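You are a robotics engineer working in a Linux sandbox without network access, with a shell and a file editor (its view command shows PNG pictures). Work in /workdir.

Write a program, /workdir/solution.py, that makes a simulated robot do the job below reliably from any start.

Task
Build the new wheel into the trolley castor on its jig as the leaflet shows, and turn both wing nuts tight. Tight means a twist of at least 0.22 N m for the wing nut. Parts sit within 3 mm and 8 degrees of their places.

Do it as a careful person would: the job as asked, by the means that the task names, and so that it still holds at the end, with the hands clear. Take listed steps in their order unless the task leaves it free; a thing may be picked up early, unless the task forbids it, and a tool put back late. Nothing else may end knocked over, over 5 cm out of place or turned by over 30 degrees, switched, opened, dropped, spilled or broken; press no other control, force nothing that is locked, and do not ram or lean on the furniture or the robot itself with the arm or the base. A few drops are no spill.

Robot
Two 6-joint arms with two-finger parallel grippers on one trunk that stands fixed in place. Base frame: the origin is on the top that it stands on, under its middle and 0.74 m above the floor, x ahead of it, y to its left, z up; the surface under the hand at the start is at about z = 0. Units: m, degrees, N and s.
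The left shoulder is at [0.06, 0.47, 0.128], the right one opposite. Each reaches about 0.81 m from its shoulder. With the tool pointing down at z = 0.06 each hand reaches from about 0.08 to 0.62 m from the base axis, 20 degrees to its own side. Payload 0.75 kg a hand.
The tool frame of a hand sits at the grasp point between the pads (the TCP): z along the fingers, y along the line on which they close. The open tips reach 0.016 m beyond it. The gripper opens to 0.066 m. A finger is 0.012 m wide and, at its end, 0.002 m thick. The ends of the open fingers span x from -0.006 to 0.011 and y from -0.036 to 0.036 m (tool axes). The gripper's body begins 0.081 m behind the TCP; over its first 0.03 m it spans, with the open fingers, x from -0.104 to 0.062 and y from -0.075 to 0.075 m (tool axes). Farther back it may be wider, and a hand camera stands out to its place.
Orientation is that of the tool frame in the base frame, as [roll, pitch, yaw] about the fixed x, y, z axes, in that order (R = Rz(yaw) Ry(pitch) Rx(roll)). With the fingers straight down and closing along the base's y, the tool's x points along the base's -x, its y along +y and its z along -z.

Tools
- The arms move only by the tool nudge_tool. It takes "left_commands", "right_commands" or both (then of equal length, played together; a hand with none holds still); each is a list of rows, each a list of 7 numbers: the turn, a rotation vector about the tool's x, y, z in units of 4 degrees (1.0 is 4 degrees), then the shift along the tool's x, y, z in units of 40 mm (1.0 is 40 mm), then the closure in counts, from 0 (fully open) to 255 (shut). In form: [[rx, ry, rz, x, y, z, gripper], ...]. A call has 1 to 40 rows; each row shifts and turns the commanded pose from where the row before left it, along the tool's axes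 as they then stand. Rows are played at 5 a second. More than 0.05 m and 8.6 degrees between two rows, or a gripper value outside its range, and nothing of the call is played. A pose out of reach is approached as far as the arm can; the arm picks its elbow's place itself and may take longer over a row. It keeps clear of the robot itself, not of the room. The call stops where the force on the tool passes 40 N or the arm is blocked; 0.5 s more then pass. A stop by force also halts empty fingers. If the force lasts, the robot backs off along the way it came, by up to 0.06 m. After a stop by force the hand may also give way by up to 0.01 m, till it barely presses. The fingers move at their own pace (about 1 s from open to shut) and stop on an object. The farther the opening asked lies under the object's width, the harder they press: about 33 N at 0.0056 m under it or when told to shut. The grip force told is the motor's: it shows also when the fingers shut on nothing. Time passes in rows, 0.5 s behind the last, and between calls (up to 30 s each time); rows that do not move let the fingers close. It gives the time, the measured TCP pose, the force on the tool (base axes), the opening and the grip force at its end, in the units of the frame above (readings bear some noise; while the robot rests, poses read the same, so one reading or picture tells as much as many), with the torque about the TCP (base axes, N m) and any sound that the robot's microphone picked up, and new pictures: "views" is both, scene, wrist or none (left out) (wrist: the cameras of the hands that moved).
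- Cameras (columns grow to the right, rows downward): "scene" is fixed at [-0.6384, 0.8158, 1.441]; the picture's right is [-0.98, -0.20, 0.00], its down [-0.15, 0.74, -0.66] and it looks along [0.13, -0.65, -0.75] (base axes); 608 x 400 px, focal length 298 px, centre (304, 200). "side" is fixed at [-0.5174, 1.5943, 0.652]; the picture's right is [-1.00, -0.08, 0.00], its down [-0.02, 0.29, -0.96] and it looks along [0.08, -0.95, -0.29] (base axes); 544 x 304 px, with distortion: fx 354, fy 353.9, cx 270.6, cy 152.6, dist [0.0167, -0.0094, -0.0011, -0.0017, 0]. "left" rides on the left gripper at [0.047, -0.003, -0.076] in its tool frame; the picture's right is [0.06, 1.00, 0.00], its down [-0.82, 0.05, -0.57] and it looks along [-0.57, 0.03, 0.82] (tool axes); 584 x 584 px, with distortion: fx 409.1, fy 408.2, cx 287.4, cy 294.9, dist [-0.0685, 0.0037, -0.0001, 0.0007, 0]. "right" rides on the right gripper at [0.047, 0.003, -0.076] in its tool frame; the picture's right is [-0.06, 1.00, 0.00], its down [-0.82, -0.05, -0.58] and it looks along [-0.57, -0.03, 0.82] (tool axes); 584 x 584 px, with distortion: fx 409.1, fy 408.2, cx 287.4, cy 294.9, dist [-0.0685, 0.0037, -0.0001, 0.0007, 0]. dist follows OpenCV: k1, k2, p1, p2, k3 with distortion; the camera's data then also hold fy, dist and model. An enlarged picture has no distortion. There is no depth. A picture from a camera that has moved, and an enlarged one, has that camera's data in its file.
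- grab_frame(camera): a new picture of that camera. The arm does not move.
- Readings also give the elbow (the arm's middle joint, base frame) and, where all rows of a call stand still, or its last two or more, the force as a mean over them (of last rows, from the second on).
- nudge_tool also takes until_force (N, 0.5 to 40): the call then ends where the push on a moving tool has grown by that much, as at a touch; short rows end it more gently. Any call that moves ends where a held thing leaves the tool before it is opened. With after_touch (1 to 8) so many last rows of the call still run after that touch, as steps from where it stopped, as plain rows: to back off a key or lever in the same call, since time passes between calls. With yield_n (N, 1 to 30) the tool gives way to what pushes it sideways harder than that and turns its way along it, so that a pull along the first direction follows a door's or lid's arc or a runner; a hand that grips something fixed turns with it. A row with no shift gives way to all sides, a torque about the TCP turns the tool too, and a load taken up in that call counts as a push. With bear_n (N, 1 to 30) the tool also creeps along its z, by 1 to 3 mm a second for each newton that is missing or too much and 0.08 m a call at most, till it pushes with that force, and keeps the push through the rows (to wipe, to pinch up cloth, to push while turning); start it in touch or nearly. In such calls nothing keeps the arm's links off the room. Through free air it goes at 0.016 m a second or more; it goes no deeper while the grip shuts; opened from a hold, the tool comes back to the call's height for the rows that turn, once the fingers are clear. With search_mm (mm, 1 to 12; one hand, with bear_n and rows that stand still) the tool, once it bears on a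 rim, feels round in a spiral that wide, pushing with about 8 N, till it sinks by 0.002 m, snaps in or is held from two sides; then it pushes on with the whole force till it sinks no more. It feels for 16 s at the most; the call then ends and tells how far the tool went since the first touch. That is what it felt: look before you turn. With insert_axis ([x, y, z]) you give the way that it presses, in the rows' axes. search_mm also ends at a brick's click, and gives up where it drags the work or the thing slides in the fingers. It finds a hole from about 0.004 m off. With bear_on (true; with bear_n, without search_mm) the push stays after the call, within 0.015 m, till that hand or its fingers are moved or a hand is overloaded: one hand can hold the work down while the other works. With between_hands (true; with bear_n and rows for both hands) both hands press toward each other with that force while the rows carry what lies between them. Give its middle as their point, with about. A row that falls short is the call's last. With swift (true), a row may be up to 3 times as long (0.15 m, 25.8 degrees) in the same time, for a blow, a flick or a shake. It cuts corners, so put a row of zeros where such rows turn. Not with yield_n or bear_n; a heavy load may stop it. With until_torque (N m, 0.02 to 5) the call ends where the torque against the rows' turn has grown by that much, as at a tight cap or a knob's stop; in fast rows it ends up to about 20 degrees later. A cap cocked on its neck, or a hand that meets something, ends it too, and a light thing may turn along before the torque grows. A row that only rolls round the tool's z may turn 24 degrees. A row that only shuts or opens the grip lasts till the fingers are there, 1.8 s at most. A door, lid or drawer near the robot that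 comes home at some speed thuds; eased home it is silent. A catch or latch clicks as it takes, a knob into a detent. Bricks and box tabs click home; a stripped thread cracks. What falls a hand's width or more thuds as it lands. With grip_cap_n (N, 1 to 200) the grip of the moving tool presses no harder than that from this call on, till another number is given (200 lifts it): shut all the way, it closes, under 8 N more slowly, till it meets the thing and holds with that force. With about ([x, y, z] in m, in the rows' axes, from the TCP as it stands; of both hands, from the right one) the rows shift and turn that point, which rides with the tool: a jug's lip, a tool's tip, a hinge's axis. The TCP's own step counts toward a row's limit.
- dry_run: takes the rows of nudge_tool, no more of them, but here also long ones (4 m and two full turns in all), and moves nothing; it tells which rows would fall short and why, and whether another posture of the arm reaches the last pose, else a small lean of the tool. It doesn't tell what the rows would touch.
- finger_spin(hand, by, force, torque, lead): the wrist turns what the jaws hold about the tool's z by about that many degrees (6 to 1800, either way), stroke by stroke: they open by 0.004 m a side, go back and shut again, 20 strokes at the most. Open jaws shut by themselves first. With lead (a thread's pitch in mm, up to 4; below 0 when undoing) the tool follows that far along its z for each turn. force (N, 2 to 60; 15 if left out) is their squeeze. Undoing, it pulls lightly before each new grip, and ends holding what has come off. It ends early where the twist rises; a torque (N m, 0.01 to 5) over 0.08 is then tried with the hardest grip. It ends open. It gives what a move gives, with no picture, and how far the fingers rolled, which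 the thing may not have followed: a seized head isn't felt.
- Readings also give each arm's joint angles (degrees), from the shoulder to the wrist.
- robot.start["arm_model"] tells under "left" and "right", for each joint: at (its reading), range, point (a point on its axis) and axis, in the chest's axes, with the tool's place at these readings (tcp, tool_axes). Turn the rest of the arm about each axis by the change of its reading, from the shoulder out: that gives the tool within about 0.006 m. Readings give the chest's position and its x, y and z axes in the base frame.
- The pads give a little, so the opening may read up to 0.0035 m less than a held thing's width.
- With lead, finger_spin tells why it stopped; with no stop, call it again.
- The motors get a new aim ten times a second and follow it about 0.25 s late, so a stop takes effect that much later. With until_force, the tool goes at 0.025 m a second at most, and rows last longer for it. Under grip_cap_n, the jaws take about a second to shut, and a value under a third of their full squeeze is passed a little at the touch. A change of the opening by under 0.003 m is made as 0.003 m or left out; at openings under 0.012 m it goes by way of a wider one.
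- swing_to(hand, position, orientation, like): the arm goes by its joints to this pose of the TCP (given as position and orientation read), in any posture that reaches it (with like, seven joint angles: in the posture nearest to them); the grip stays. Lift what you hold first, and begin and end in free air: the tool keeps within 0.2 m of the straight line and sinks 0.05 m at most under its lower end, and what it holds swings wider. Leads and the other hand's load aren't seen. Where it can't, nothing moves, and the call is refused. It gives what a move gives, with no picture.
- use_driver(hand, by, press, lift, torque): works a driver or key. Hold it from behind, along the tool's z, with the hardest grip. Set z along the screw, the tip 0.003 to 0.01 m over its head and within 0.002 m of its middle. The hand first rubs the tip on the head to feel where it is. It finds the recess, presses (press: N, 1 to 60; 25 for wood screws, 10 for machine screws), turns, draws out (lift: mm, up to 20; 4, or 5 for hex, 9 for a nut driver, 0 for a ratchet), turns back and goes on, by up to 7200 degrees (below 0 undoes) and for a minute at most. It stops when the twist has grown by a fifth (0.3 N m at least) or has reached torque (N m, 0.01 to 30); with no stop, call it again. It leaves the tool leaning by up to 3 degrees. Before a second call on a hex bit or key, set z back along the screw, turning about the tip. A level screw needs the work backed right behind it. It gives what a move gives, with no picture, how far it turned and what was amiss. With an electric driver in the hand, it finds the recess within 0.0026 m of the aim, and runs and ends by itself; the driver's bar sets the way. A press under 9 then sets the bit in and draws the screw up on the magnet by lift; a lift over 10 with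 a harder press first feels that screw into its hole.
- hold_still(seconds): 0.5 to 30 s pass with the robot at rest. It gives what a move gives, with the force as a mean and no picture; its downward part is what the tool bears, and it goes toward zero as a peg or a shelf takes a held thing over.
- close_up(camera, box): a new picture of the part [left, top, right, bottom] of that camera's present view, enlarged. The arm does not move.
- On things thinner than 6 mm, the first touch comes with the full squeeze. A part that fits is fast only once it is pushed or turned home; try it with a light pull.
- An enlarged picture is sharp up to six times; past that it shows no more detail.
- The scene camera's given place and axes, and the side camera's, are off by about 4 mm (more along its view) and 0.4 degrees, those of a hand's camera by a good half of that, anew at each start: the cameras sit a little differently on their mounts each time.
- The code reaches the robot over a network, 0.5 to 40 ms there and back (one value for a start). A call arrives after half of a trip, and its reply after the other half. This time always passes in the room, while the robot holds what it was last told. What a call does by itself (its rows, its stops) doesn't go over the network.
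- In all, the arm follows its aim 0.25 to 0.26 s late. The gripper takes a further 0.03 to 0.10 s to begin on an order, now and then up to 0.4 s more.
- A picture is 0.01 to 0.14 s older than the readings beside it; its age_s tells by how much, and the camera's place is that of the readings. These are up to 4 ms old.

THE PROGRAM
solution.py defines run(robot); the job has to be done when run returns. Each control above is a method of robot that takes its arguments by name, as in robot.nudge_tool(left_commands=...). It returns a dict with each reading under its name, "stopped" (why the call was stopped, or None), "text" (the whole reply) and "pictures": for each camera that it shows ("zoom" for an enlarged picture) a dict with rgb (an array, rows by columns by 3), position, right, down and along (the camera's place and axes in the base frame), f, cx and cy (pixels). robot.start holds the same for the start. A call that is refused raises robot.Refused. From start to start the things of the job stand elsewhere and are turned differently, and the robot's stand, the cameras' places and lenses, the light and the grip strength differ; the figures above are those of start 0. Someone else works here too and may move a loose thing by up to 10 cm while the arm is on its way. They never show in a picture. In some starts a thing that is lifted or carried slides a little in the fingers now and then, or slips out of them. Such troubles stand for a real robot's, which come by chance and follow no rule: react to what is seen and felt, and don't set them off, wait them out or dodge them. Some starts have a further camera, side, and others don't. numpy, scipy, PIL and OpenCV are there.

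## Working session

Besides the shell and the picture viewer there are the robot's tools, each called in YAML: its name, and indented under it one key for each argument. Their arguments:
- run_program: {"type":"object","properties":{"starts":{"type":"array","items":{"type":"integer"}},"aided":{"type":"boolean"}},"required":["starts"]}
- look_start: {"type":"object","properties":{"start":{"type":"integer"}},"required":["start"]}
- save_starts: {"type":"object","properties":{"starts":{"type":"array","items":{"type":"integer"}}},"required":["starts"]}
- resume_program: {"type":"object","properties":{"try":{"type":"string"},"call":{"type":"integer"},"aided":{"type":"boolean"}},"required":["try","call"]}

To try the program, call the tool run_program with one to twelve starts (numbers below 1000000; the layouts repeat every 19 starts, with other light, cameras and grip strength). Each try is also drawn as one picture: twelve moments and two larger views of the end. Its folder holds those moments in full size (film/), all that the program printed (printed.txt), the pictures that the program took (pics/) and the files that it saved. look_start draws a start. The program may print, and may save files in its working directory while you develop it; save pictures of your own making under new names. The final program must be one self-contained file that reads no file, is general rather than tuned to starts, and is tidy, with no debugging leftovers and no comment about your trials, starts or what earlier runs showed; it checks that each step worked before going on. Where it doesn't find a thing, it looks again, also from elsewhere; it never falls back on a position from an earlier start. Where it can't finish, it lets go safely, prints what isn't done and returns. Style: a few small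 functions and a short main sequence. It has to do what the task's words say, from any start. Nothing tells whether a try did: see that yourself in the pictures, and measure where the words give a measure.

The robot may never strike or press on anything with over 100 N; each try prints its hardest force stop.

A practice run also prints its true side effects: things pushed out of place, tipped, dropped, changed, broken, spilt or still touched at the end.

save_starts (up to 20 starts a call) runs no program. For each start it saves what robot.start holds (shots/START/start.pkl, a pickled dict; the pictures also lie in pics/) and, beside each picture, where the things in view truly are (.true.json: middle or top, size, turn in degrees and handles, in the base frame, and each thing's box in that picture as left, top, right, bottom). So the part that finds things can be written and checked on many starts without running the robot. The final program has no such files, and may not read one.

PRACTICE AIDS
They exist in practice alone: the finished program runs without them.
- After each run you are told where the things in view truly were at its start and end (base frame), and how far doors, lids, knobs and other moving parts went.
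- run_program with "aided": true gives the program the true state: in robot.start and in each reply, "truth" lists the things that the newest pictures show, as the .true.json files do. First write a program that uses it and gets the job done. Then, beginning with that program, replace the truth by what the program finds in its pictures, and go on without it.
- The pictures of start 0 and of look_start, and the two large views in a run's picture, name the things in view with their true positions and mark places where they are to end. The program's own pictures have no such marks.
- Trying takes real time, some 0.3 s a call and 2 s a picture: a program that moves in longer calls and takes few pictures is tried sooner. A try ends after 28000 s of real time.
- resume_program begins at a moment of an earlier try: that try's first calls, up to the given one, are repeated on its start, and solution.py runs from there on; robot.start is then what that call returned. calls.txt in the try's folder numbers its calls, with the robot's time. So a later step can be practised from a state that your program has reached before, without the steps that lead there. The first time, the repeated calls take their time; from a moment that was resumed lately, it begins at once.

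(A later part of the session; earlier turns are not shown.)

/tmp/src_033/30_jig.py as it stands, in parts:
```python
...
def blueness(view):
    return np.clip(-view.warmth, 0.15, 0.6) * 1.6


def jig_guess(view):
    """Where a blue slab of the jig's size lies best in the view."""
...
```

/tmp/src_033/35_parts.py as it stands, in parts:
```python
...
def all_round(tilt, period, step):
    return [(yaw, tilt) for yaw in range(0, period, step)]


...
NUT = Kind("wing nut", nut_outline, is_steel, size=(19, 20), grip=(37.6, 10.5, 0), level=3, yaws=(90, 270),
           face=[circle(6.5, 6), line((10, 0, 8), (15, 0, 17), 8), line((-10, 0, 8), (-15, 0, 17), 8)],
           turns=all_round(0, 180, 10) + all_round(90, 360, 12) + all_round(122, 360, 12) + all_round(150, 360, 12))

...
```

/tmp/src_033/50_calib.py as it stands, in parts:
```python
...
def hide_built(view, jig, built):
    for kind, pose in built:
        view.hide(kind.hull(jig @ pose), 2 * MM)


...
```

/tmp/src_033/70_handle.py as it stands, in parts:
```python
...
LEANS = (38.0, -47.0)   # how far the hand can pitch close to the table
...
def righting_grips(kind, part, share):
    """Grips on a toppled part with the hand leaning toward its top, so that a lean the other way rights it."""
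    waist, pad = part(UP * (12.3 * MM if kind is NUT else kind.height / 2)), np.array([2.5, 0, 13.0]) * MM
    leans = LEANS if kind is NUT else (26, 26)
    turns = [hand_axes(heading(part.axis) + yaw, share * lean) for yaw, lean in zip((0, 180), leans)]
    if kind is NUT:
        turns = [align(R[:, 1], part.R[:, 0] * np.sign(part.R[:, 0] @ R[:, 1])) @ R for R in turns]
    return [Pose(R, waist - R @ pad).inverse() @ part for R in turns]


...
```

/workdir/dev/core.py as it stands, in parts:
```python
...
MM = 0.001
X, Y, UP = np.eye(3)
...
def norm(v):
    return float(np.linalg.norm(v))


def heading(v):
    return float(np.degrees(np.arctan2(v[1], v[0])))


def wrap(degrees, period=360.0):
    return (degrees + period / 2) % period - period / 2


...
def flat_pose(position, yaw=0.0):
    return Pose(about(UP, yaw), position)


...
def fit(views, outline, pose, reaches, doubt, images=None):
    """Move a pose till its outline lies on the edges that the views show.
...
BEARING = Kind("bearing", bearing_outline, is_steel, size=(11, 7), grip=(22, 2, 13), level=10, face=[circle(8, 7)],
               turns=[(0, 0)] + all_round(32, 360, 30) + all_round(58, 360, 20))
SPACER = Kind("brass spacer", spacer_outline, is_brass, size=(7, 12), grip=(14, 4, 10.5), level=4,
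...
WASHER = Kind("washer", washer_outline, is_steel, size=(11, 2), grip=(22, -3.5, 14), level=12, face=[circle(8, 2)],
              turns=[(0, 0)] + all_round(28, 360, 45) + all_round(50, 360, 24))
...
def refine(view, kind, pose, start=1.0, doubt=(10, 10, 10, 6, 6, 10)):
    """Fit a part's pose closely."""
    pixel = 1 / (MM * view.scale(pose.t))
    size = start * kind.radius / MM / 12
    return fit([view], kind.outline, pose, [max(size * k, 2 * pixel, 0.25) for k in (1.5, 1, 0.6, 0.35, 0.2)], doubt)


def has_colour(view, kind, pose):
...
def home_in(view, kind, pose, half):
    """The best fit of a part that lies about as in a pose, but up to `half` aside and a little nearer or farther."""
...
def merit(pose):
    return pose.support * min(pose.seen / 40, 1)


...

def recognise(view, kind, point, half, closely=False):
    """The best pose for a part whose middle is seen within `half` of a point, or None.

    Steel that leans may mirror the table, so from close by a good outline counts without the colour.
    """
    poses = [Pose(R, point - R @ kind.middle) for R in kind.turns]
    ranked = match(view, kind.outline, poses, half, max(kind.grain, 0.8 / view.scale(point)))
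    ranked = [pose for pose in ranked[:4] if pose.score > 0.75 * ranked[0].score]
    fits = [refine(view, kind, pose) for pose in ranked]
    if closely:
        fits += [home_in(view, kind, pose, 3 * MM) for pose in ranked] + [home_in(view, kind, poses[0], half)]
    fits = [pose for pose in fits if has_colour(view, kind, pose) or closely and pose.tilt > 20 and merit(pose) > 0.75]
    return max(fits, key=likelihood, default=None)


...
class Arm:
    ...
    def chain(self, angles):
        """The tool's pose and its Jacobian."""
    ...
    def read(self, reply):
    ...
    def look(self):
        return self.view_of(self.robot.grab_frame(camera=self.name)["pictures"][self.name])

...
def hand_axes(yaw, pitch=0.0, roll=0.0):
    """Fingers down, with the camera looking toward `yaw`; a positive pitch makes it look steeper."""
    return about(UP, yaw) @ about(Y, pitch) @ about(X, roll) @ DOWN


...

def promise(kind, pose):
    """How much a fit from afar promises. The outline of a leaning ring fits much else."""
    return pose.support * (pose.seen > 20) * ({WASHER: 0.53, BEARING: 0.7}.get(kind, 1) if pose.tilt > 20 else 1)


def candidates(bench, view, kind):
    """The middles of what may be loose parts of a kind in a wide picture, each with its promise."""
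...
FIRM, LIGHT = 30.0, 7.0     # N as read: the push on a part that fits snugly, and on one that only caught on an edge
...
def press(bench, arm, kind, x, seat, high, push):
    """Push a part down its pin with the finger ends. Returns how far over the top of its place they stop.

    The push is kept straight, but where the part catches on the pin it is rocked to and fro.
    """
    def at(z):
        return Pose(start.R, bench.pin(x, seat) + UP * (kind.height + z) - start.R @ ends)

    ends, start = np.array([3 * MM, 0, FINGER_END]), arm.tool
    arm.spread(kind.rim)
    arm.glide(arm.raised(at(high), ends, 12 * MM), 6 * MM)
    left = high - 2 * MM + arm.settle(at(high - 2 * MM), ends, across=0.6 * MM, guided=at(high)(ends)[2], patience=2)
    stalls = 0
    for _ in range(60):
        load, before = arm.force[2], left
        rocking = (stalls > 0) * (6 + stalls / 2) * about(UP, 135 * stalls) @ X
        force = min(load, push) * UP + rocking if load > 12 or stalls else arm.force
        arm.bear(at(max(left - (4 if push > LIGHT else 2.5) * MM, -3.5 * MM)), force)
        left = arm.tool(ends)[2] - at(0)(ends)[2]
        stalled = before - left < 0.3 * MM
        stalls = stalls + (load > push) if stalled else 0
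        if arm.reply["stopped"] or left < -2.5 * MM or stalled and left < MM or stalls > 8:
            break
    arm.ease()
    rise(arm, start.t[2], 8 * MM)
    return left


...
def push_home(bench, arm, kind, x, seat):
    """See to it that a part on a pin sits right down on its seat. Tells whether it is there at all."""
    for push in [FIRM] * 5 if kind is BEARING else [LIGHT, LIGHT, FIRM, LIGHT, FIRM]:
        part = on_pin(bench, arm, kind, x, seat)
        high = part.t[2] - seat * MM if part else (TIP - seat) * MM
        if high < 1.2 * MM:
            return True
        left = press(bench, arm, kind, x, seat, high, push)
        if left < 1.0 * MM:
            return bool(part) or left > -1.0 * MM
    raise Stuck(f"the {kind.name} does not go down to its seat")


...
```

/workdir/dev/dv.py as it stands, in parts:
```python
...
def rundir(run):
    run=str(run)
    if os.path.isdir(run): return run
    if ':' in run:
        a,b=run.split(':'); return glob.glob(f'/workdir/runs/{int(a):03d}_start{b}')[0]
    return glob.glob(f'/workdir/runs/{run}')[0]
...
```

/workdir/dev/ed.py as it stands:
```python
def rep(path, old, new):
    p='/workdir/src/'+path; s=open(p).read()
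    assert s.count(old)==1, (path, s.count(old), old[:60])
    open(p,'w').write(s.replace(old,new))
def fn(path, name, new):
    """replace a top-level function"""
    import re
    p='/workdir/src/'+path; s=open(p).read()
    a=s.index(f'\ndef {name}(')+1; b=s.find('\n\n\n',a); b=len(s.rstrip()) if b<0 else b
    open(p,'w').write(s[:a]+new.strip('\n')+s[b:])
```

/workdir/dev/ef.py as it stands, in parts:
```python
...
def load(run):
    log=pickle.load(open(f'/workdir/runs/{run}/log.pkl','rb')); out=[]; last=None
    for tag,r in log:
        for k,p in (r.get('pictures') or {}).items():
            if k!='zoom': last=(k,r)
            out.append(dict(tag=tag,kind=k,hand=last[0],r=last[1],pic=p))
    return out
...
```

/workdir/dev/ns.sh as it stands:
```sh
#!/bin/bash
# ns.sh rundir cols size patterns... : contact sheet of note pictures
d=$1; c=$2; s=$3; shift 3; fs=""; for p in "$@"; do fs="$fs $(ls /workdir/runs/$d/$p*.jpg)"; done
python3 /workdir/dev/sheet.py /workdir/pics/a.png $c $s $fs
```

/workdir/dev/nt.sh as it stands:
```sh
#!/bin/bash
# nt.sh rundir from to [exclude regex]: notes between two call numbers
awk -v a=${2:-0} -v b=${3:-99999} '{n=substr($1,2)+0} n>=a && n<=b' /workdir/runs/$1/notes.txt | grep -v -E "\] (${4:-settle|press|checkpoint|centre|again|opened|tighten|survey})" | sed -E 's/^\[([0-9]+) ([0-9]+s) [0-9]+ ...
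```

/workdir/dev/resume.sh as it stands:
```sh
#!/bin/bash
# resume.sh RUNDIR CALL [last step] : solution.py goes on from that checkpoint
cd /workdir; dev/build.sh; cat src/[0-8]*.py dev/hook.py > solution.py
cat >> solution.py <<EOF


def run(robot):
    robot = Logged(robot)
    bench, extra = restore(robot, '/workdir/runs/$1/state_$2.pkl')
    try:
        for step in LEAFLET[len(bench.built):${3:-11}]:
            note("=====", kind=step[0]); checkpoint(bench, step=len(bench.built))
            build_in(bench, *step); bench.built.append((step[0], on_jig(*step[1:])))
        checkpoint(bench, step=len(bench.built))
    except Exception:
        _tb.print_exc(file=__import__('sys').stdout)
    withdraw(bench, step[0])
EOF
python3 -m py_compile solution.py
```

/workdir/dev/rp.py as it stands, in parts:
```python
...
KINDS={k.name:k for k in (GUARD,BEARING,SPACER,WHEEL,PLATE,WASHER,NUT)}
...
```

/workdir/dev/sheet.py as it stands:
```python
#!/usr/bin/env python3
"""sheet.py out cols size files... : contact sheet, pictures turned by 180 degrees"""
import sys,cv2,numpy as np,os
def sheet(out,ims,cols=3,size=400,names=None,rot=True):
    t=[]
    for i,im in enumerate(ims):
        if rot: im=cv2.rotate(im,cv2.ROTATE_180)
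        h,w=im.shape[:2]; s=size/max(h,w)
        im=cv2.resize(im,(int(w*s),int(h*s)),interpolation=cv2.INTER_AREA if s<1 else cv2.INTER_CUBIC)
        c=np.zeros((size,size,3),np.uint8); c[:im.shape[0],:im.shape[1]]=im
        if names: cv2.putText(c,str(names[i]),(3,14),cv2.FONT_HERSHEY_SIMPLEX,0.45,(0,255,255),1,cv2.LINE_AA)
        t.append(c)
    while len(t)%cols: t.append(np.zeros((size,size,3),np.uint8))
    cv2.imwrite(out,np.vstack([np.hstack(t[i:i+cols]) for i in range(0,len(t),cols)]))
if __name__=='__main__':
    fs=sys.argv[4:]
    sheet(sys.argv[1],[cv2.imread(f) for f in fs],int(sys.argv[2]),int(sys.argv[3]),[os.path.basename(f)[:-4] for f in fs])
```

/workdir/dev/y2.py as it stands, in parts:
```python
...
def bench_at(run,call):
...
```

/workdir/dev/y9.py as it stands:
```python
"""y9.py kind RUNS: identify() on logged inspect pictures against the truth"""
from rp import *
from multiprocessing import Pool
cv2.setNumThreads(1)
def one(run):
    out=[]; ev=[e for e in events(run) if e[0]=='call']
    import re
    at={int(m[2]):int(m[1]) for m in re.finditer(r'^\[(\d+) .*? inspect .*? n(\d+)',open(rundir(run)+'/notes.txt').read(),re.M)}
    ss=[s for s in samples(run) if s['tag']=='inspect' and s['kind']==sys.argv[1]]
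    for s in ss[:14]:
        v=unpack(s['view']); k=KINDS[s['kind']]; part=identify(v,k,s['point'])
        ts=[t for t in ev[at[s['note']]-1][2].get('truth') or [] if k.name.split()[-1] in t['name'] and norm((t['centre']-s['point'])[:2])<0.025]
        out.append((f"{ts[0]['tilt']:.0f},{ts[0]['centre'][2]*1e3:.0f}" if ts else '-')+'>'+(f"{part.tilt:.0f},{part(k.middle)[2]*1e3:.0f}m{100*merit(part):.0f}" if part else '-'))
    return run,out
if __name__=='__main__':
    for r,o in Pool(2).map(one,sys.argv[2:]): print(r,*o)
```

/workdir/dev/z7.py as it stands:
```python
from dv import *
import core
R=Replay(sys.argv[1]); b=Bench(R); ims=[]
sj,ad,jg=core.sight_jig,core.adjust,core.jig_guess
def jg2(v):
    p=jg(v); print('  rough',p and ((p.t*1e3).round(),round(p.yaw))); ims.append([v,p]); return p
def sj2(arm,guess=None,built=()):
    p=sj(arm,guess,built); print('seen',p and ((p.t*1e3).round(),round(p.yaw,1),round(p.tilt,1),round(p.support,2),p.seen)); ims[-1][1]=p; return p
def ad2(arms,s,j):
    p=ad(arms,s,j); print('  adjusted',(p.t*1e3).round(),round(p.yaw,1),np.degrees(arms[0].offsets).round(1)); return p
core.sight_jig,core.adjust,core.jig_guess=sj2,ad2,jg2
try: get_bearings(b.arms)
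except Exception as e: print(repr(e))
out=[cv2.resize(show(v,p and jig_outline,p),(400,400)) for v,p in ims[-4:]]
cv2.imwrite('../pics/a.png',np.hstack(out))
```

```bash
cd /workdir/dev; python3 - <<'E'
import numpy as np
a=np.load('/tmp/z8.npy')
m=a[:,7]>0.72; print('flipped/right seen where flipped passes',np.sort(a[m,8]/a[m,4])[-5:].round(2))
m=a[:,3]>0.72; print('right/flipped',np.percentile(a[m,4]/a[m,8],[0,2,5,10,50]).round(2))
from ed import *
fn('50_calib.py','sight_jig','''
def sight_jig(arm, guess=None, built=()):
    """The jig's pose as this arm's camera sees it now, or None. Without a guess, its ends must differ clearly."""
    def fitted(pose):
        view.free = free.copy()
        hide_built(view, pose, built)
        return fit_jig(view, pose)

    view = arm.look()
    free, rough = view.free, jig_guess(view)
    guesses = [flat_pose(rough.t, rough.yaw + yaw) for yaw in (0, 180)] if rough else []
    if guess:
        guesses = [guess] + [pose for pose in guesses if abs(wrap(pose.yaw - guess.yaw)) < 90]
    best, *others = sorted(map(fitted, guesses), key=lambda pose: -pose.seen) or [None]
    sound = best and best.seen > (60 if built else 90) and best.support > 0.72 and best.tilt < 20
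    return best if sound and (guess or best.seen > 1.15 * others[0].seen) else None
''')
fn('30_jig.py','fit_jig','''
def fit_jig(view, pose):
    pose = fit([view], jig_base, pose, (14, 9, 5, 2.5), (20, 20, 10, 5, 5, 10), [blueness(view)])
    return fit([view], jig_outline, pose, (2.5, 1.5, 0.8, 0.5), (8, 8, 5, 3, 3, 3))
''')
E
./build.sh; python3 z7.py 33:92; ./nt.sh 033_start87 400 2000 "settle|press|checkpoint|centre|opened|tighten|survey|stroke|identify|tip|risen|hindrance" | awk '/===== nut/{f=1} f' | head -90
```

```text
flipped/right seen where flipped passes [0.89 0.89 0.92 0.97 1.05]
right/flipped [0.96 1.08 1.15 1.22 1.38]
  rough (array([270.,  23.,   0.]), 164)
  rough (array([270.,  20.,   0.]), 164)
seen (array([272.,  18.,  -6.]), -17.3, 3.8, 0.97, 258)
  adjusted [272.  -5.   0.] -17.2 [ 0.  -0.2 -0.3  1.6 -2.9 -0.1]
  rough (array([274.,  -6.,   0.]), 164)
seen (array([272.,  -5.,   1.]), -17.4, 0.3, 0.87, 200)
  adjusted [274.  -7.   0.] -16.7 [-0.   0.3 -0.9  1.4 -2.8  0.5]
  rough (array([274.,  -9.,   0.]), 164)
seen (array([274.,  -7.,  -0.]), -16.4, 0.3, 0.92, 256)
  adjusted [274.  -5.   0.] -15.9 [ 0.  -0.2 -0.2  1.4 -3.1  1.2]
  rough (array([274.,  -6.,   0.]), 164)
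seen (array([274.,  -4.,  -0.]), -15.9, 0.7, 0.84, 219)
  adjusted [274.  -4.   0.] -16.0 [-0.1 -0.2 -0.2  1.5 -3.   1.1]
EOFError('call 16: log has nudge_tool, program asks grab_frame')
501 ===== nut 
505 jig shift=[-0.44,-0.75,0.73,0.89,0.1,-0.18] at=[214.2,19.5,0.7] tilt=0.9 sup=1.00/114
512 inspect nut n062 at=[42.0,-241.9,-0.3] tilt=1.0 sup=0.87/109
513 grip arm=right ready=True lean=0.0
517 free nut n063 at=[44.6,-238.7,-9.4] tilt=0.0 sup=0.00/0
517 TROUBLE why=the nut is no longer where it was at=[43.1,-241.4,52.8]
521 jig shift=[-0.15,-0.03,0.29,0.97,-0.02,-0.25] at=[214.5,20.2,0.3] tilt=1.0 sup=1.00/116
525 inspect nut n064
530 inspect nut n065
537 inspect nut n067 at=[79.4,-190.0,-0.3] tilt=0.9 sup=0.84/107
539 grip arm=right ready=True lean=0.0
543 free nut n068 at=[79.4,-190.3,-0.0] tilt=0.0 sup=0.81/105
543 again shift=[0.08,-0.31,0.26,-0.0,0.01,0.1] support=0.81
550 gripped opening=36.3 force=32.4
553 STOPPED why=stopped in row 6 (right hand): the held thing left the tool; the commanded pose is now the measured one
553 TROUBLE why=the right arm was stopped in row 6 (right hand): the held thing left the tool; the commanded pose is now the measured o
556 jig shift=[-0.12,-0.31,0.4,0.95,0.07,-0.12] at=[214.6,20.0,0.4] tilt=1.0 sup=1.00/117
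561 placed nut n070 high=-0.74 at=[153.1,19.8,66.3] tilt=2.9 sup=0.24/30
570 inspect nut n072 at=[103.1,-131.2,-0.6] tilt=0.9 sup=0.87/110
572 grip arm=right ready=True lean=0.0
576 free nut n073 at=[103.2,-131.4,-0.4] tilt=0.0 sup=0.85/110
576 again shift=[0.05,-0.25,0.24,0.0,0.01,-0.03] support=0.85
583 gripped opening=36.3 force=32.7
589 free nut n074 at=[172.0,39.2,99.2] tilt=0.3 sup=0.75/100
589 held shift=[-0.27,-0.11,-1.38,0.0,0.01,0.05] support=0.75
607 placed nut n077 high=7.61 at=[154.2,20.1,74.6] tilt=1.9 sup=0.88/130
632 placed nut n079 high=4.54 at=[154.5,20.1,71.5] tilt=1.4 sup=0.90/127
656 placed nut n081 high=2.47 at=[154.2,19.8,69.5] tilt=1.9 sup=0.93/131
685 STOPPED why=stopped in row 20 (right hand): the torque grew by the amount asked; the commanded pose is now the measured one
702 placed nut n083 high=-0.16 at=[154.4,20.0,66.8] tilt=1.3 sup=0.87/123
702 ===== nut 
706 jig shift=[0.45,-0.88,0.82,0.95,0.21,-0.13] at=[214.9,19.8,0.8] tilt=1.0 sup=1.00/111
711 inspect nut n084 at=[78.4,-182.5,8.8] tilt=2.1 sup=0.63/66
713 grip arm=right ready=True lean=0.0
717 free nut n085 at=[77.6,-182.1,9.8] tilt=0.0 sup=0.48/62
717 TROUBLE why=the nut is no longer where it was at=[78.69,-182.37,60.84]
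721 jig shift=[-0.0,-1.41,1.1,0.91,0.14,-0.18] at=[214.4,19.3,1.1] tilt=0.9 sup=1.00/114
726 inspect nut n086 at=[78.3,-182.8,8.4] tilt=2.0 sup=0.63/79
728 grip arm=right ready=True lean=0.0
732 free nut n087 at=[78.1,-182.2,9.5] tilt=0.0 sup=0.58/75
732 again shift=[-0.28,0.62,1.06,-0.0,-0.0,2.56] support=0.58
739 gripped opening=0.0 force=21.3
741 TROUBLE why=the nut did not come up in the fingers at=[77.93,-182.54,65.83]
745 jig shift=[-0.06,-0.92,0.84,0.87,0.13,-0.19] at=[214.4,19.8,0.8] tilt=0.9 sup=1.00/112
750 inspect nut n088
755 inspect nut n089 at=[77.8,-182.4,10.2] tilt=0.5 sup=0.63/79
757 grip arm=right ready=True lean=0.0
761 free nut n090 at=[78.0,-182.9,9.8] tilt=0.0 sup=0.50/65
761 TROUBLE why=the nut is no longer where it was at=[78.34,-180.56,63.83]
765 jig shift=[0.01,-0.7,0.37,0.91,0.16,-0.19] at=[214.4,20.0,0.4] tilt=0.9 sup=1.00/111
770 inspect nut n091 at=[78.0,-182.4,9.1] tilt=1.9 sup=0.63/79
772 grip arm=right ready=True lean=0.0
776 free nut n092 at=[78.0,-182.3,9.2] tilt=0.0 sup=0.57/74
776 again shift=[-0.03,0.11,0.11,0.0,-0.0,1.67] support=0.57
783 gripped opening=0.0 force=24.0
785 TROUBLE why=the nut did not come up in the fingers at=[77.04,-185.31,62.6]
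789 jig shift=[0.2,-0.75,0.8,0.97,0.09,-0.18] at=[214.6,20.0,0.8] tilt=1.0 sup=1.00/115
794 inspect nut n093 at=[85.3,-194.9,10.5] tilt=4.9 sup=0.63/79
796 grip arm=right ready=True lean=0.0
801 free nut n094 at=[85.1,-193.6,11.2] tilt=2.1 sup=0.59/89
801 again shift=[-0.17,1.26,0.63,5.71,-1.53,2.61] support=0.59
809 gripped opening=0.0 force=24.1
811 TROUBLE why=the nut did not come up in the fingers at=[83.32,-197.9,63.87]
816 jig shift=[0.2,-1.01,0.65,0.92,0.24,-0.26] at=[214.6,19.7,0.6] tilt=1.0 sup=1.00/111
821 inspect nut n095 at=[86.0,-194.3,9.2] tilt=3.2 sup=0.65/68
823 grip arm=right ready=True lean=0.0
827 free nut n096 at=[84.9,-193.8,9.7] tilt=0.7 sup=0.52/67
827 TROUBLE why=the nut is no longer where it was at=[84.23,-190.92,62.54]
831 jig shift=[0.22,-0.51,0.75,0.94,0.13,-0.14] at=[214.6,20.2,0.7] tilt=1.0 sup=1.00/115
836 inspect nut n097 at=[85.3,-194.4,8.8] tilt=2.3 sup=0.63/66
838 grip arm=right ready=True lean=0.0
842 free nut n098 at=[84.9,-193.5,9.6] tilt=0.0 sup=0.50/64
842 TROUBLE why=the nut is no longer where it was at=[85.18,-192.22,61.49]
846 jig shift=[0.23,-0.98,0.73,0.87,0.24,-0.14] at=[214.6,19.7,0.7] tilt=0.9 sup=1.00/111
851 inspect nut n099 at=[85.7,-193.8,8.1] tilt=2.3 sup=0.63/79
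853 grip arm=right ready=True lean=0.0
858 free nut n100 at=[84.6,-194.1,9.7] tilt=0.0 sup=0.52/78
858 again shift=[-1.06,-0.36,1.64,0.0,-0.0,5.02] support=0.52
867 gripped opening=0.0 force=26.2
869 TROUBLE why=the nut did not come up in the fingers at=[83.97,-196.78,62.24]
874 jig shift=[0.13,-0.91,0.74,0.83,0.15,-0.16] at=[214.5,19.8,0.7] tilt=0.8 sup=1.00/112
879 inspect nut n101 at=[74.6,-186.8,9.6] tilt=4.9 sup=0.63/80
881 grip arm=right ready=True lean=0.0
885 free nut n102 at=[73.5,-186.1,9.4] tilt=1.0 sup=0.57/74
885 again shift=[-1.1,0.7,-0.21,3.6,1.6,-4.58] support=0.57
893 gripped opening=0.0 force=17.9
895 TROUBLE why=the nut did not come up in the fingers at=[72.3,-187.19,62.77]
899 jig shift=[0.25,-0.88,0.53,0.89,0.13,-0.16] at=[214.7,19.8,0.5] tilt=0.9 sup=1.00/116
904 inspect nut n103 at=[74.0,-188.8,8.4] tilt=3.1 sup=0.63/66
906 grip arm=right ready=True lean=0.0
```

```bash
cd /workdir; dev/ns.sh 033_start87 4 390 n067 n084 n085 n086 n088 n089 n093 n101
```

```text
(no output)
```

View /workdir/pics/a.png

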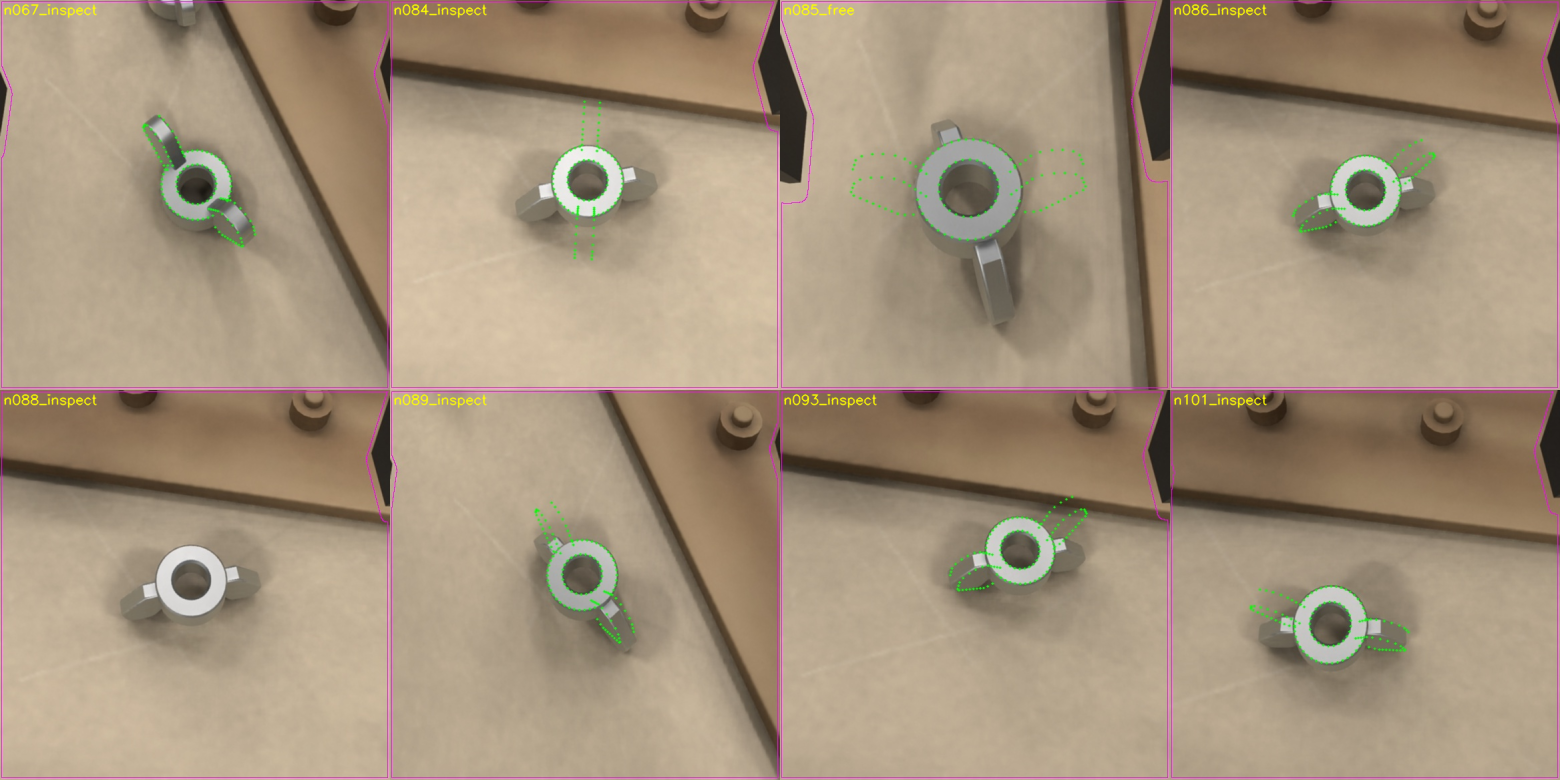

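```bash
cd /workdir/dev; python3 - <<'E'
from ed import *
rep('35_parts.py','''           turns=all_round(0, 180, 10) + all_round(90, 360, 12) + all_round(122, 360, 12) + all_round(150, 360, 12))''',
'''           turns=chain(*[all_round(tilt, 180, 10) for tilt in (0, 180)],
                       *[all_round(tilt, 360, 12) for tilt in (90, 122, 150)]))''')
rep('70_handle.py','''    leans = LEANS if kind is NUT else (26, 26)
    turns = [hand_axes(heading(part.axis) + yaw, share * lean) for yaw, lean in zip((0, 180), leans)]
''','''    leans, top = (26, 26), part.axis
    if kind is NUT:
        across = np.cross(UP, part.R[:, 0])
        leans, top = LEANS, across * np.copysign(1, across @ top)
    turns = [hand_axes(heading(top) + yaw, share * lean) for yaw, lean in zip((0, 180), leans)]
''')
E
./build.sh; python3 y9.py "wing nut" 33:87 33:86 33:85 33:81 33:82 33:88 33:91 31:76 31:79 30:60 30:67; cd ..; dev/resume.sh 033_start87 702
```

```text
33:87 0,10>1,10m86 ->- ->- 0,10>1,10m84 ->1,9m87 ->180,9m88 ->180,9m88 ->180,9m89 ->180,9m88 ->180,9m88 ->179,9m76 ->180,9m88 ->180,9m88 ->180,8m88
33:86 0,10>1,10m86 121,7>121,8m85 121,7>121,7m84 0,10>1,9m85
33:85 139,13>139,14m80 121,7>121,7m77 0,10>1,10m87 0,10>1,10m85
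33:81 0,10>1,11m94 0,10>1,10m81 0,18>1,19m87 0,10>1,8m83
33:82 0,10>1,12m85 0,10>1,10m86 0,10>1,10m86 0,10>1,10m86
33:88 0,10>1,12m83 0,10>1,10m82 0,10>0,11m91 0,10>1,10m83
33:91 0,18>- 0,10>1,10m86 0,10>1,11m87
31:76 0,10>1,11m87 0,10>2,11m82 0,10>1,11m84 ->- ->- 0,10>1,11m79 0,10>1,10m86 121,7>121,7m92 121,7>121,8m90 121,7>121,8m88
31:79 5,11>5,11m89 148,64>148,65m83 121,7>120,7m85 0,10>1,10m82 145,65>145,66m87 121,7>121,7m70 0,10>1,10m84 0,10>1,11m86 0,10>1,9m88 ->- 121,7>120,8m81 121,7>121,8m79 ->121,8m86 0,10>2,11m87
30:60 0,10>0,10m87 6,11>5,11m85 0,10>1,10m88
30:67 0,10>1,9m88 121,7>121,7m87 121,7>121,7m64 0,10>1,8m88
```

```bash
cd /workdir/dev; python3 - <<'E'
from ed import *
rep('72_fit.py','(4 if push > LIGHT else 2.5) * MM','(4 if load < push - LIGHT else 2.5) * MM')
rep('72_fit.py','stalled and left < MM or stalls > 8','stalled and left < min(1 + stalls, 2) * MM or stalls > 8')
rep('72_fit.py','''    for push in [FIRM] * 5 if kind is BEARING else [LIGHT, LIGHT, FIRM, LIGHT, FIRM]:
''','''    for tries, push in enumerate([FIRM] * 5 if kind is BEARING else [LIGHT, LIGHT, FIRM, LIGHT, FIRM]):
''')
rep('72_fit.py','if left < 1.0 * MM:','if left < (1 + 0.3 * tries) * MM:')
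E
cd ..; dev/resume.sh 033_start87 702; awk 'length>120' dev/core.py; cd dev; for s in 81 82 83 84 85 86 88 89 90 91; do python3 tq.py 33:$s | tail -3 | cut -c1-200; done 2>&1 | head -12; cat tq.py
```

```text
nut [0.254, 0.07, 0.084] left: -18:0.18 -16:0.19 -14:0.23 -13:0.28 -11:0.28 -9:0.30 -7:0.35 -5:0.37 -3:0.38 -1:0.32 0:0.45 0:0.77
nut [0.202, 0.024, 0.086] left: -6:0.17 -5:0.15 -3:0.16 -1:0.17 1:0.19 3:0.20 5:0.19 7:0.21 9:0.17 11:0.22 12:0.30 14:0.31 16:0.30 18:0.30 20:0.37 21:0.37 23:0.39 25:0.40 27:0.42 29:0.47 31:0.51 32:0.

nut [0.284, 0.162, 0.086] left: -18:0.17 -17:0.22 -15:0.23 -13:0.27 -12:0.27 -10:0.32 -8:0.36 -6:0.37 -4:0.35 -2:0.38 -1:0.34 0:0.59 0:0.72
nut [0.214, 0.155, 0.085] left: -18:0.13 -10:0.16 -8:0.17 -7:0.15 -5:0.20 -3:0.14 -2:0.25 1:0.18 2:0.22 4:0.26 6:0.27 8:0.29 10:0.29 12:0.28 14:0.31 16:0.31 17:0.32 19:0.38 21:0.33 23:0.33 25:0.36 27:

nut [0.223, -0.017, 0.086] right: -20:0.13 -18:0.17 -17:0.19 -15:0.24 -13:0.26 -11:0.25 -10:0.27 -8:0.28 -7:0.37 -5:0.35 -3:0.37 0:0.34 0:0.48 0:0.65 0:0.81
nut [0.293, -0.023, 0.085] right: -9:0.13 -6:0.13 -4:0.18 -2:0.22 0:0.16 2:0.18 3:0.23 5:0.24 7:0.24 9:0.26 11:0.21 13:0.29 15:0.27 17:0.26 19:0.28 21:0.27 22:0.37 25:0.34 26:0.36 28:0.40 30:0.43 32:0

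nut [0.172, 0.073, 0.084] right: -19:0.17 -17:0.18 -15:0.21 -14:0.25 -12:0.23 -10:0.29 -8:0.31 -6:0.32 -4:0.33 -2:0.32 -1:0.30 0:0.55 0:0.68 0:0.86
nut [0.236, 0.045, 0.085] right: -14:0.13 -10:0.16 -7:0.15 -4:0.17 -2:0.19 -1:0.17 1:0.20 3:0.22 5:0.18 7:0.24 9:0.18 11:0.22 13:0.25 14:0.29 16:0.31 18:0.34 20:0.33 22:0.36 24:0.36 25:0.41 27:0.42 29
"""tq.py RUN: torque against the nut's true turn"""
from dv import *
ev=events(sys.argv[1]); n=0; out=''; acc={}; last={}; fork=None
for e in ev:
    if e[0]!='call': continue
    n+=1; r=e[2]
    if e[1][0]!='nudge_tool': continue
    h='right' if 'right_commands' in e[1][1] else 'left'
    p=np.array(r[h+'_position'])
    for t in r.get('truth') or []:
        if t['name']=='castor fork':
            k=(tuple(t['centre'][:2]),t['yaw'])
            if k!=fork and fork: out+=f' FORK{k}'
            fork=k
    ts=[t for t in r.get('truth') or [] if 'nut' in t['name'] and 0.07<t['centre'][2]<0.0865 and norm((t['centre']-p)[:2])<0.03]
    if not ts: continue
    t=ts[0]; key=[k for k in acc if norm(np.subtract(k,t['centre'][:2]))<0.03]
    if not key: key=[tuple(t['centre'][:2])]; acc[key[0]]=0; last[key[0]]=t['yaw']; out+=f"\nnut {t['centre']} {h}:"
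    k=key[0]; acc[k]+=(last[k]-t['yaw']+60)%360-60; last[k]=t['yaw']
    tq=r[h+'_wrist_torque'][2]
    if tq>0.12: out+=f" {acc[k]-2160:.0f}:{tq:.2f}"
print(out)
```

resume_program:
  try: "033_start87"
  call: 702
  aided: true

```text
start 87: the program ran to its end; ended at 1241 s after 254 calls; force stops 0; side effects: none; picture: runs/034_start87/film.png
truly, at the start (base frame, m): castor fork middle [0.212, 0.023, 0.041], turned 1.0 degrees; thread guard middle [0.201, 0.361, 0.019], turned 85.0 degrees; thread guard middle [0.193, 0.271, 0.019], turned 85.0 degrees; new trolley wheel middle [0.218, -0.168, 0.026], turned 126.0 degrees; fork side plate middle [0.216, -0.274, 0.026], turned -5.0 degrees; castor leaflet middle [0.453, 0.058, 0.133], turned -94.0 degrees; hub parts board middle [0.242, 0.312, 0.01], turned -95.0 degrees; wheel board middle [0.197, -0.207, 0.01], turned -95.0 degrees
truly, at the end (base frame, m): castor fork middle [0.212, 0.023, 0.041], turned 1.0 degrees; thread guard middle [0.152, 0.022, 0.027], turned 54.0 degrees; thread guard middle [0.152, 0.022, 0.059], turned 102.0 degrees; new trolley wheel middle [0.152, 0.022, 0.043], turned 96.0 degrees; fork side plate middle [0.185, 0.022, 0.069], turned 1.0 degrees; flat washer middle [0.222, 0.023, 0.067], turned 44.0 degrees; flat washer middle [0.152, 0.022, 0.066], turned -39.0 degrees; wing nut middle [0.152, 0.022, 0.077], turned -44.0 degrees; wing nut middle [0.222, 0.023, 0.078], turned -62.0 degrees; hub parts board middle [0.241, 0.312, 0.01], turned -95.0 degrees; wheel board middle [0.197, -0.207, 0.01], turned -95.0 degrees; castor leaflet middle [0.453, 0.058, 0.133], turned -94.0 degrees
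```

```bash
cd /workdir; ls runs | tail -3; dev/nt.sh 034_start87 0 2000 "settle|press|checkpoint|centre|opened|tighten|survey|stroke|identify|tip|risen|hindrance|again|held" | head -30; diff -r /tmp/src_033 src | grep -c '^[<>]'
```

```text
033_start91
033_start92
034_start87
702 ===== nut 
706 jig shift=[0.22,-1.07,0.8,0.91,0.06,-0.1] at=[214.6,19.6,0.8] tilt=0.9 sup=1.00/114
717 inspect nut n004 at=[77.9,-182.0,18.9] tilt=180.0 sup=0.89/111
718 grip arm=right ready=False lean=141.97
723 spot at=[52.0,-112.0,0.0] room=63.94
726 free nut n007 at=[77.2,-183.4,18.3] tilt=180.0 sup=0.89/114
734 gripped opening=36.7 force=33.5
753 inspect nut n008 at=[50.6,-112.5,7.3] tilt=90.0 sup=0.83/130
754 grip arm=right ready=False lean=52.03
757 spot at=[44.0,-124.0,0.0] room=70.36
760 free nut n010 at=[50.5,-113.7,6.4] tilt=90.0 sup=0.77/113
767 gripped opening=36.3 force=33.1
790 inspect nut n011 at=[42.5,-121.3,-1.0] tilt=1.2 sup=0.85/111
792 grip arm=right ready=True lean=0.0
796 free nut n012 at=[42.7,-121.9,-0.9] tilt=0.0 sup=0.79/102
803 gripped opening=36.3 force=33.3
809 free nut n013 at=[231.0,44.9,94.7] tilt=0.7 sup=0.83/111
824 placed nut n016 high=7.55 at=[224.4,20.5,75.6] tilt=1.6 sup=0.90/134
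856 placed nut n018 high=5.73 at=[223.8,20.2,73.7] tilt=1.8 sup=0.85/120
887 placed nut n020 high=2.44 at=[224.5,20.3,70.4] tilt=0.9 sup=0.84/119
911 STOPPED why=stopped in row 15 (right hand): the torque grew by the amount asked; the commanded pose is now the measured one
954 placed nut n022 high=1.46 at=[224.5,19.7,69.5] tilt=1.4 sup=0.82/117
51
```

```bash
cd /workdir/dev; python3 tq.py 34:87 | cut -c1-400 | tail -2; cat > z9.py <<'E'
"""z9.py kind RUN..: promise of true and false candidates in the first survey views"""
from y2 import *
import core, re, time
from multiprocessing import Pool
cv2.setNumThreads(1)
def one(run):
    out=[]; txt=open(rundir(run)+'/notes.txt').read(); k=KINDS[sys.argv[1]]
    for call in [int(m) for m in re.findall(r'^\[(\d+) .*? survey ',txt,re.M)][:1]:
        b,ev=bench_at(run,call); arm=[a for a in b.arms if a.name==ev[call-1][1][1]['camera']][0]
        truth=ev[call-1][2].get('truth') or []
        for s,p in candidates(b,arm.look(),k):
            ok=any(k.name.split()[-1] in t['name'] and 'board' not in t['name'] and norm((t['centre']-p)[:2])<0.025 for t in truth)
            out.append(f"{'+' if ok else '!'}{100*s:.0f}")
    return f'{run} '+' '.join(out)
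if __name__=='__main__':
    print(' ; '.join(Pool(2).map(one,sys.argv[2:])))
E
python3 - <<'E'
from ed import *
rep('35_parts.py','all_round(32, 360, 30) + all_round(58, 360, 20))','all_round(32, 360, 30) + all_round(58, 360, 20) + all_round(90, 180, 12))')
E
./build.sh; python3 z9.py bearing $(for s in 81 82 83 84 85 86 87 88 89 90 91; do echo 33:$s; done) $(for s in 57 59 60 61 62 63 64 65 66 67 68; do echo 30:$s; done); python3 y9.py bearing 31:69 31:72 31:78 31:70 33:81 33:82
```

```text
nut [0.152, 0.022, 0.077] right:
nut [0.222, 0.023, 0.085] right: -10:0.13 -9:0.18 -7:0.17 -5:0.17 -3:0.20 -1:0.18 1:0.21 3:0.22 4:0.19 7:0.23 8:0.26 10:0.26 12:0.28 14:0.28 16:0.27 18:0.32 20:0.32 22:0.33 24:0.34 26:0.36 27:0.39 29:0.42 31:0.47 33:0.53 34:0.51 35:0.48 36:0.57 37:0.57 38:0.49 40:0.59 41:0.61 42:0.60 43:0.58 44:0.60 45:0.64 46:0.69 46:0.69 47:0.67 48:0.74
33:81 +57 +52 ; 33:82 +94 +100 ; 33:83 +96 +82 ; 33:84 +74 +96 ; 33:85 +74 +78 ; 33:86 +54 +51 ; 33:87 +54 +72 ; 33:88 +94 +99 ; 33:89 +60 +72 ; 33:90 +68 +48 ; 33:91 +74 ; 30:57 +60 +60 ; 30:59 +82 +89 ; 30:60 +57 +60 ; 30:61 +89 +99 ; 30:62 +57 +50 ; 30:63 +78 +62 !48 ; 30:64 +82 +80 ; 30:65 +61 +60 ; 30:66 +60 +64 ; 30:67 +72 +60 ; 30:68 +53 +89
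31:69 0,20>0,20m100 ->- 0,20>0,20m100 0,33>- 0,33>- 0,33>1,87m70 0,33>0,89m75 0,33>-
31:72 0,20>0,18m100 0,20>0,19m100 142,55>40,55m99 ->- ->- ->- ->- ->- ->- 142,55>40,55m100 142,55>1,52m91 ->1,82m76 ->- ->-
31:78 0,20>0,20m100 0,20>0,20m100 ->83,10m84 ->- ->- ->- ->- ->- ->- ->- ->- ->- ->- ->-
31:70 0,20>0,16m100 0,20>0,17m100
33:81 0,20>0,18m100 0,20>0,19m100
33:82 0,20>0,19m100 0,20>0,19m100
```

```bash
cd /workdir/dev; sed 's/^def one(run):/BEARING.turns=BEARING.turns[:1]; WASHER.turns=WASHER.turns[:1]\ndef one(run):/' z9.py > /tmp/z9b.py; cp /tmp/z9b.py z9b.py; python3 z9b.py bearing $(for s in 81 82 83 84 85 86 87 88 89 90 91; do echo 33:$s; done) $(for s in 57 59 60 61 62 63 64 65 66 67 68; do echo 30:$s; done); grep -n "inspect bearing" ../runs/031_start78/notes.txt | head -4 | cut -c1-120; grep DROP ../runs/031_start78/notes.txt | cut -c1-150; cd ..; python3 dev/sheet.py pics/a.png 3 500 runs/033_start86/n001* runs/033_start90/n001* $(ls runs/031_start78/n03[3-4]_inspect* | head -1)
```

```text
33:81 +60 +62 ; 33:82 +94 +100 ; 33:83 +96 +82 ; 33:84 +74 +96 ; 33:85 +74 +76 ; 33:86 +66 +74 ; 33:87 +60 +72 ; 33:88 +94 +99 ; 33:89 +60 +58 ; 33:90 +69 ; 33:91 +74 ; 30:57 +60 +60 ; 30:59 +82 +89 ; 30:60 +80 +75 ; 30:61 +89 +99 ; 30:62 +61 +54 ; 30:63 +78 +62 ; 30:64 +79 +80 ; 30:65 +61 +60 ; 30:66 +60 +65 ; 30:67 +72 +60 ; 30:68 +62 +89
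36:[81 128s 251] inspect bearing n007 at=[271.5, 335.9, 16.2] tilt=0.2 sup=1.00/80
183:[285 369s 765] inspect bearing n027 at=[284.5, 206.9, 16.1] tilt=0.3 sup=1.00/80
203:[328 435s 898] inspect bearing n035
207:[339 462s 951] inspect bearing n038
[267 339s 709] DROP wheel  where=[([-60.0, 5.0, 43.0], 0)]
[301 384s 804] DROP bearing  where=[([-60.0, 5.0, 33.0], 0), ([-79.0, 0.0, 55.0], 48)]ls: cannot access 'runs/031_start78/n03[3-4]_inspect*': No such file or directory
```

View /workdir/pics/a.png

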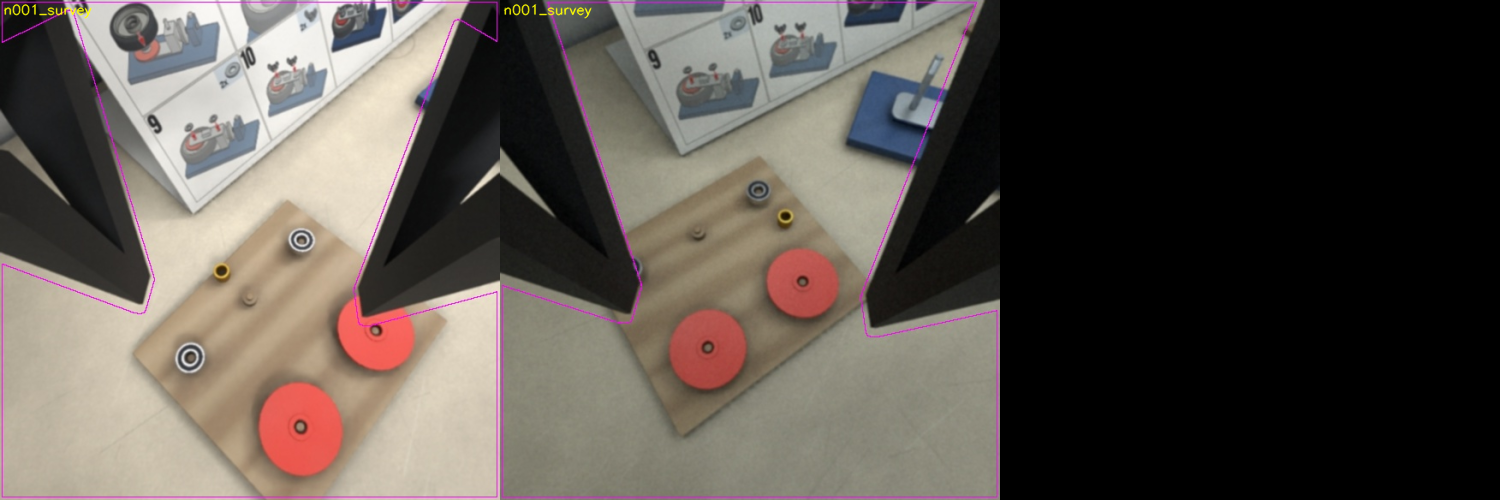

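```bash
cd /workdir/dev; python3 - <<'E'
from ed import *
rep('35_parts.py',' + all_round(58, 360, 20) + all_round(90, 180, 12))',' + all_round(58, 360, 20))')
P='''def promise(kind, pose):
    """How much a fit from afar promises. The outline of a leaning ring fits much else."""
    return pose.support * (pose.seen > 20) * ({WASHER: 0.53, BEARING: 0.7}.get(kind, 1) if pose.tilt > 20 else 1)


'''
rep('60_find.py',P,'')
rep('35_parts.py','def recognise(',P+'def recognise(')
rep('35_parts.py','''    ranked = [pose for pose in ranked[:4] if pose.score > 0.75 * ranked[0].score]
    fits = [refine(view, kind, pose) for pose in ranked]
    if closely:
        fits += [home_in(view, kind, pose, 3 * MM) for pose in ranked] + [home_in(view, kind, poses[0], half)]
    fits = [pose for pose in fits if has_colour(view, kind, pose) or closely and pose.tilt > 20 and merit(pose) > 0.75]
    return max(fits, key=likelihood, default=None)
''','''    upright = next(pose for pose in ranked if pose.tilt < 1)
    ranked = [pose for pose in ranked[:4] if pose.score > 0.75 * ranked[0].score]
    fits = [refine(view, kind, pose) for pose in ranked + [upright] * (upright not in ranked)]
    if closely:
        fits += [home_in(view, kind, pose, 3 * MM) for pose in ranked] + [home_in(view, kind, poses[0], half)]
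    fits = [pose for pose in fits if has_colour(view, kind, pose) or closely and pose.tilt > 20 and merit(pose) > 0.75]
    return max(fits, key=likelihood if closely else lambda pose: promise(kind, pose), default=None)
''')
E
./build.sh; python3 z9.py bearing $(for s in 81 86 87 89 90 91; do echo 33:$s; done) 30:60 30:62 30:68; python3 z5.py bearing 31:69 31:72 | head -8;  python3 z5.py washer 31:70 31:71 31:80 | grep -v "true  found $" | cut -c1-130; cd ..; dev/mkfull.sh; awk 'length>120' dev/core.py; rm -rf /tmp/src_035; cp -r src /tmp/src_035
```

```text
33:81 +60 +62 ; 33:86 +66 +79 ; 33:87 +60 +72 ; 33:89 +60 +72 ; 33:90 +68 +48 ; 33:91 +78 ; 30:60 +80 +75 ; 30:62 +61 +54 ; 30:68 +62 +89
31:69
  n39 true [-25, 11, 55] t135 found 1.14[-34, 10, 57] 1.14[-34, 10, 57] 0.45[-31, 15, 5]
  n40 true [-25, 11, 55] t135 found 
31:72
  n28 true [-34, -4, 55] t142 found 1.16[-34, -3, 49]
  n29 true [-34, -4, 55] t142 found 
  n58 true [-34, -4, 55] t142 found 1.12[-32, -4, 56] 1.10[33, 11, 67] 0.46[-27, -2, 11]
  n59 true [-34, -4, 55] t142 found 0.45[-6, -4, 64]
31:70
  n68 true [33, -26, 15] t0 found 1.20[28, -27, 13]
  n69 true [33, -26, 15] t0 found 1.50[29, -25, 17] 1.50[29, -25, 17]
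31:71
  n81 true [-3, -7, 72] t30 found 0.46[8, 27, 3] 0.46[8, 27, 3]
  n82 true [-3, -7, 72] t30 found 1.21[-5, -5, 77] 1.21[-5, -5, 77]
  n111 true [-3, -7, 72] t30 found 
  n112 true [-3, -7, 72] t30 found 1.21[-5, -5, 75] 1.21[-5, -5, 75]
  n126 true  found 1.40[60, 11, 59] 1.39[60, 11, 59]
31:80
  n80 true [-14, 44, 15] t0 found 1.35[-16, 46, 16] 1.35[-16, 46, 16]
  n81 true [-14, 44, 15] t0 found 1.46[-14, 45, 15]
```

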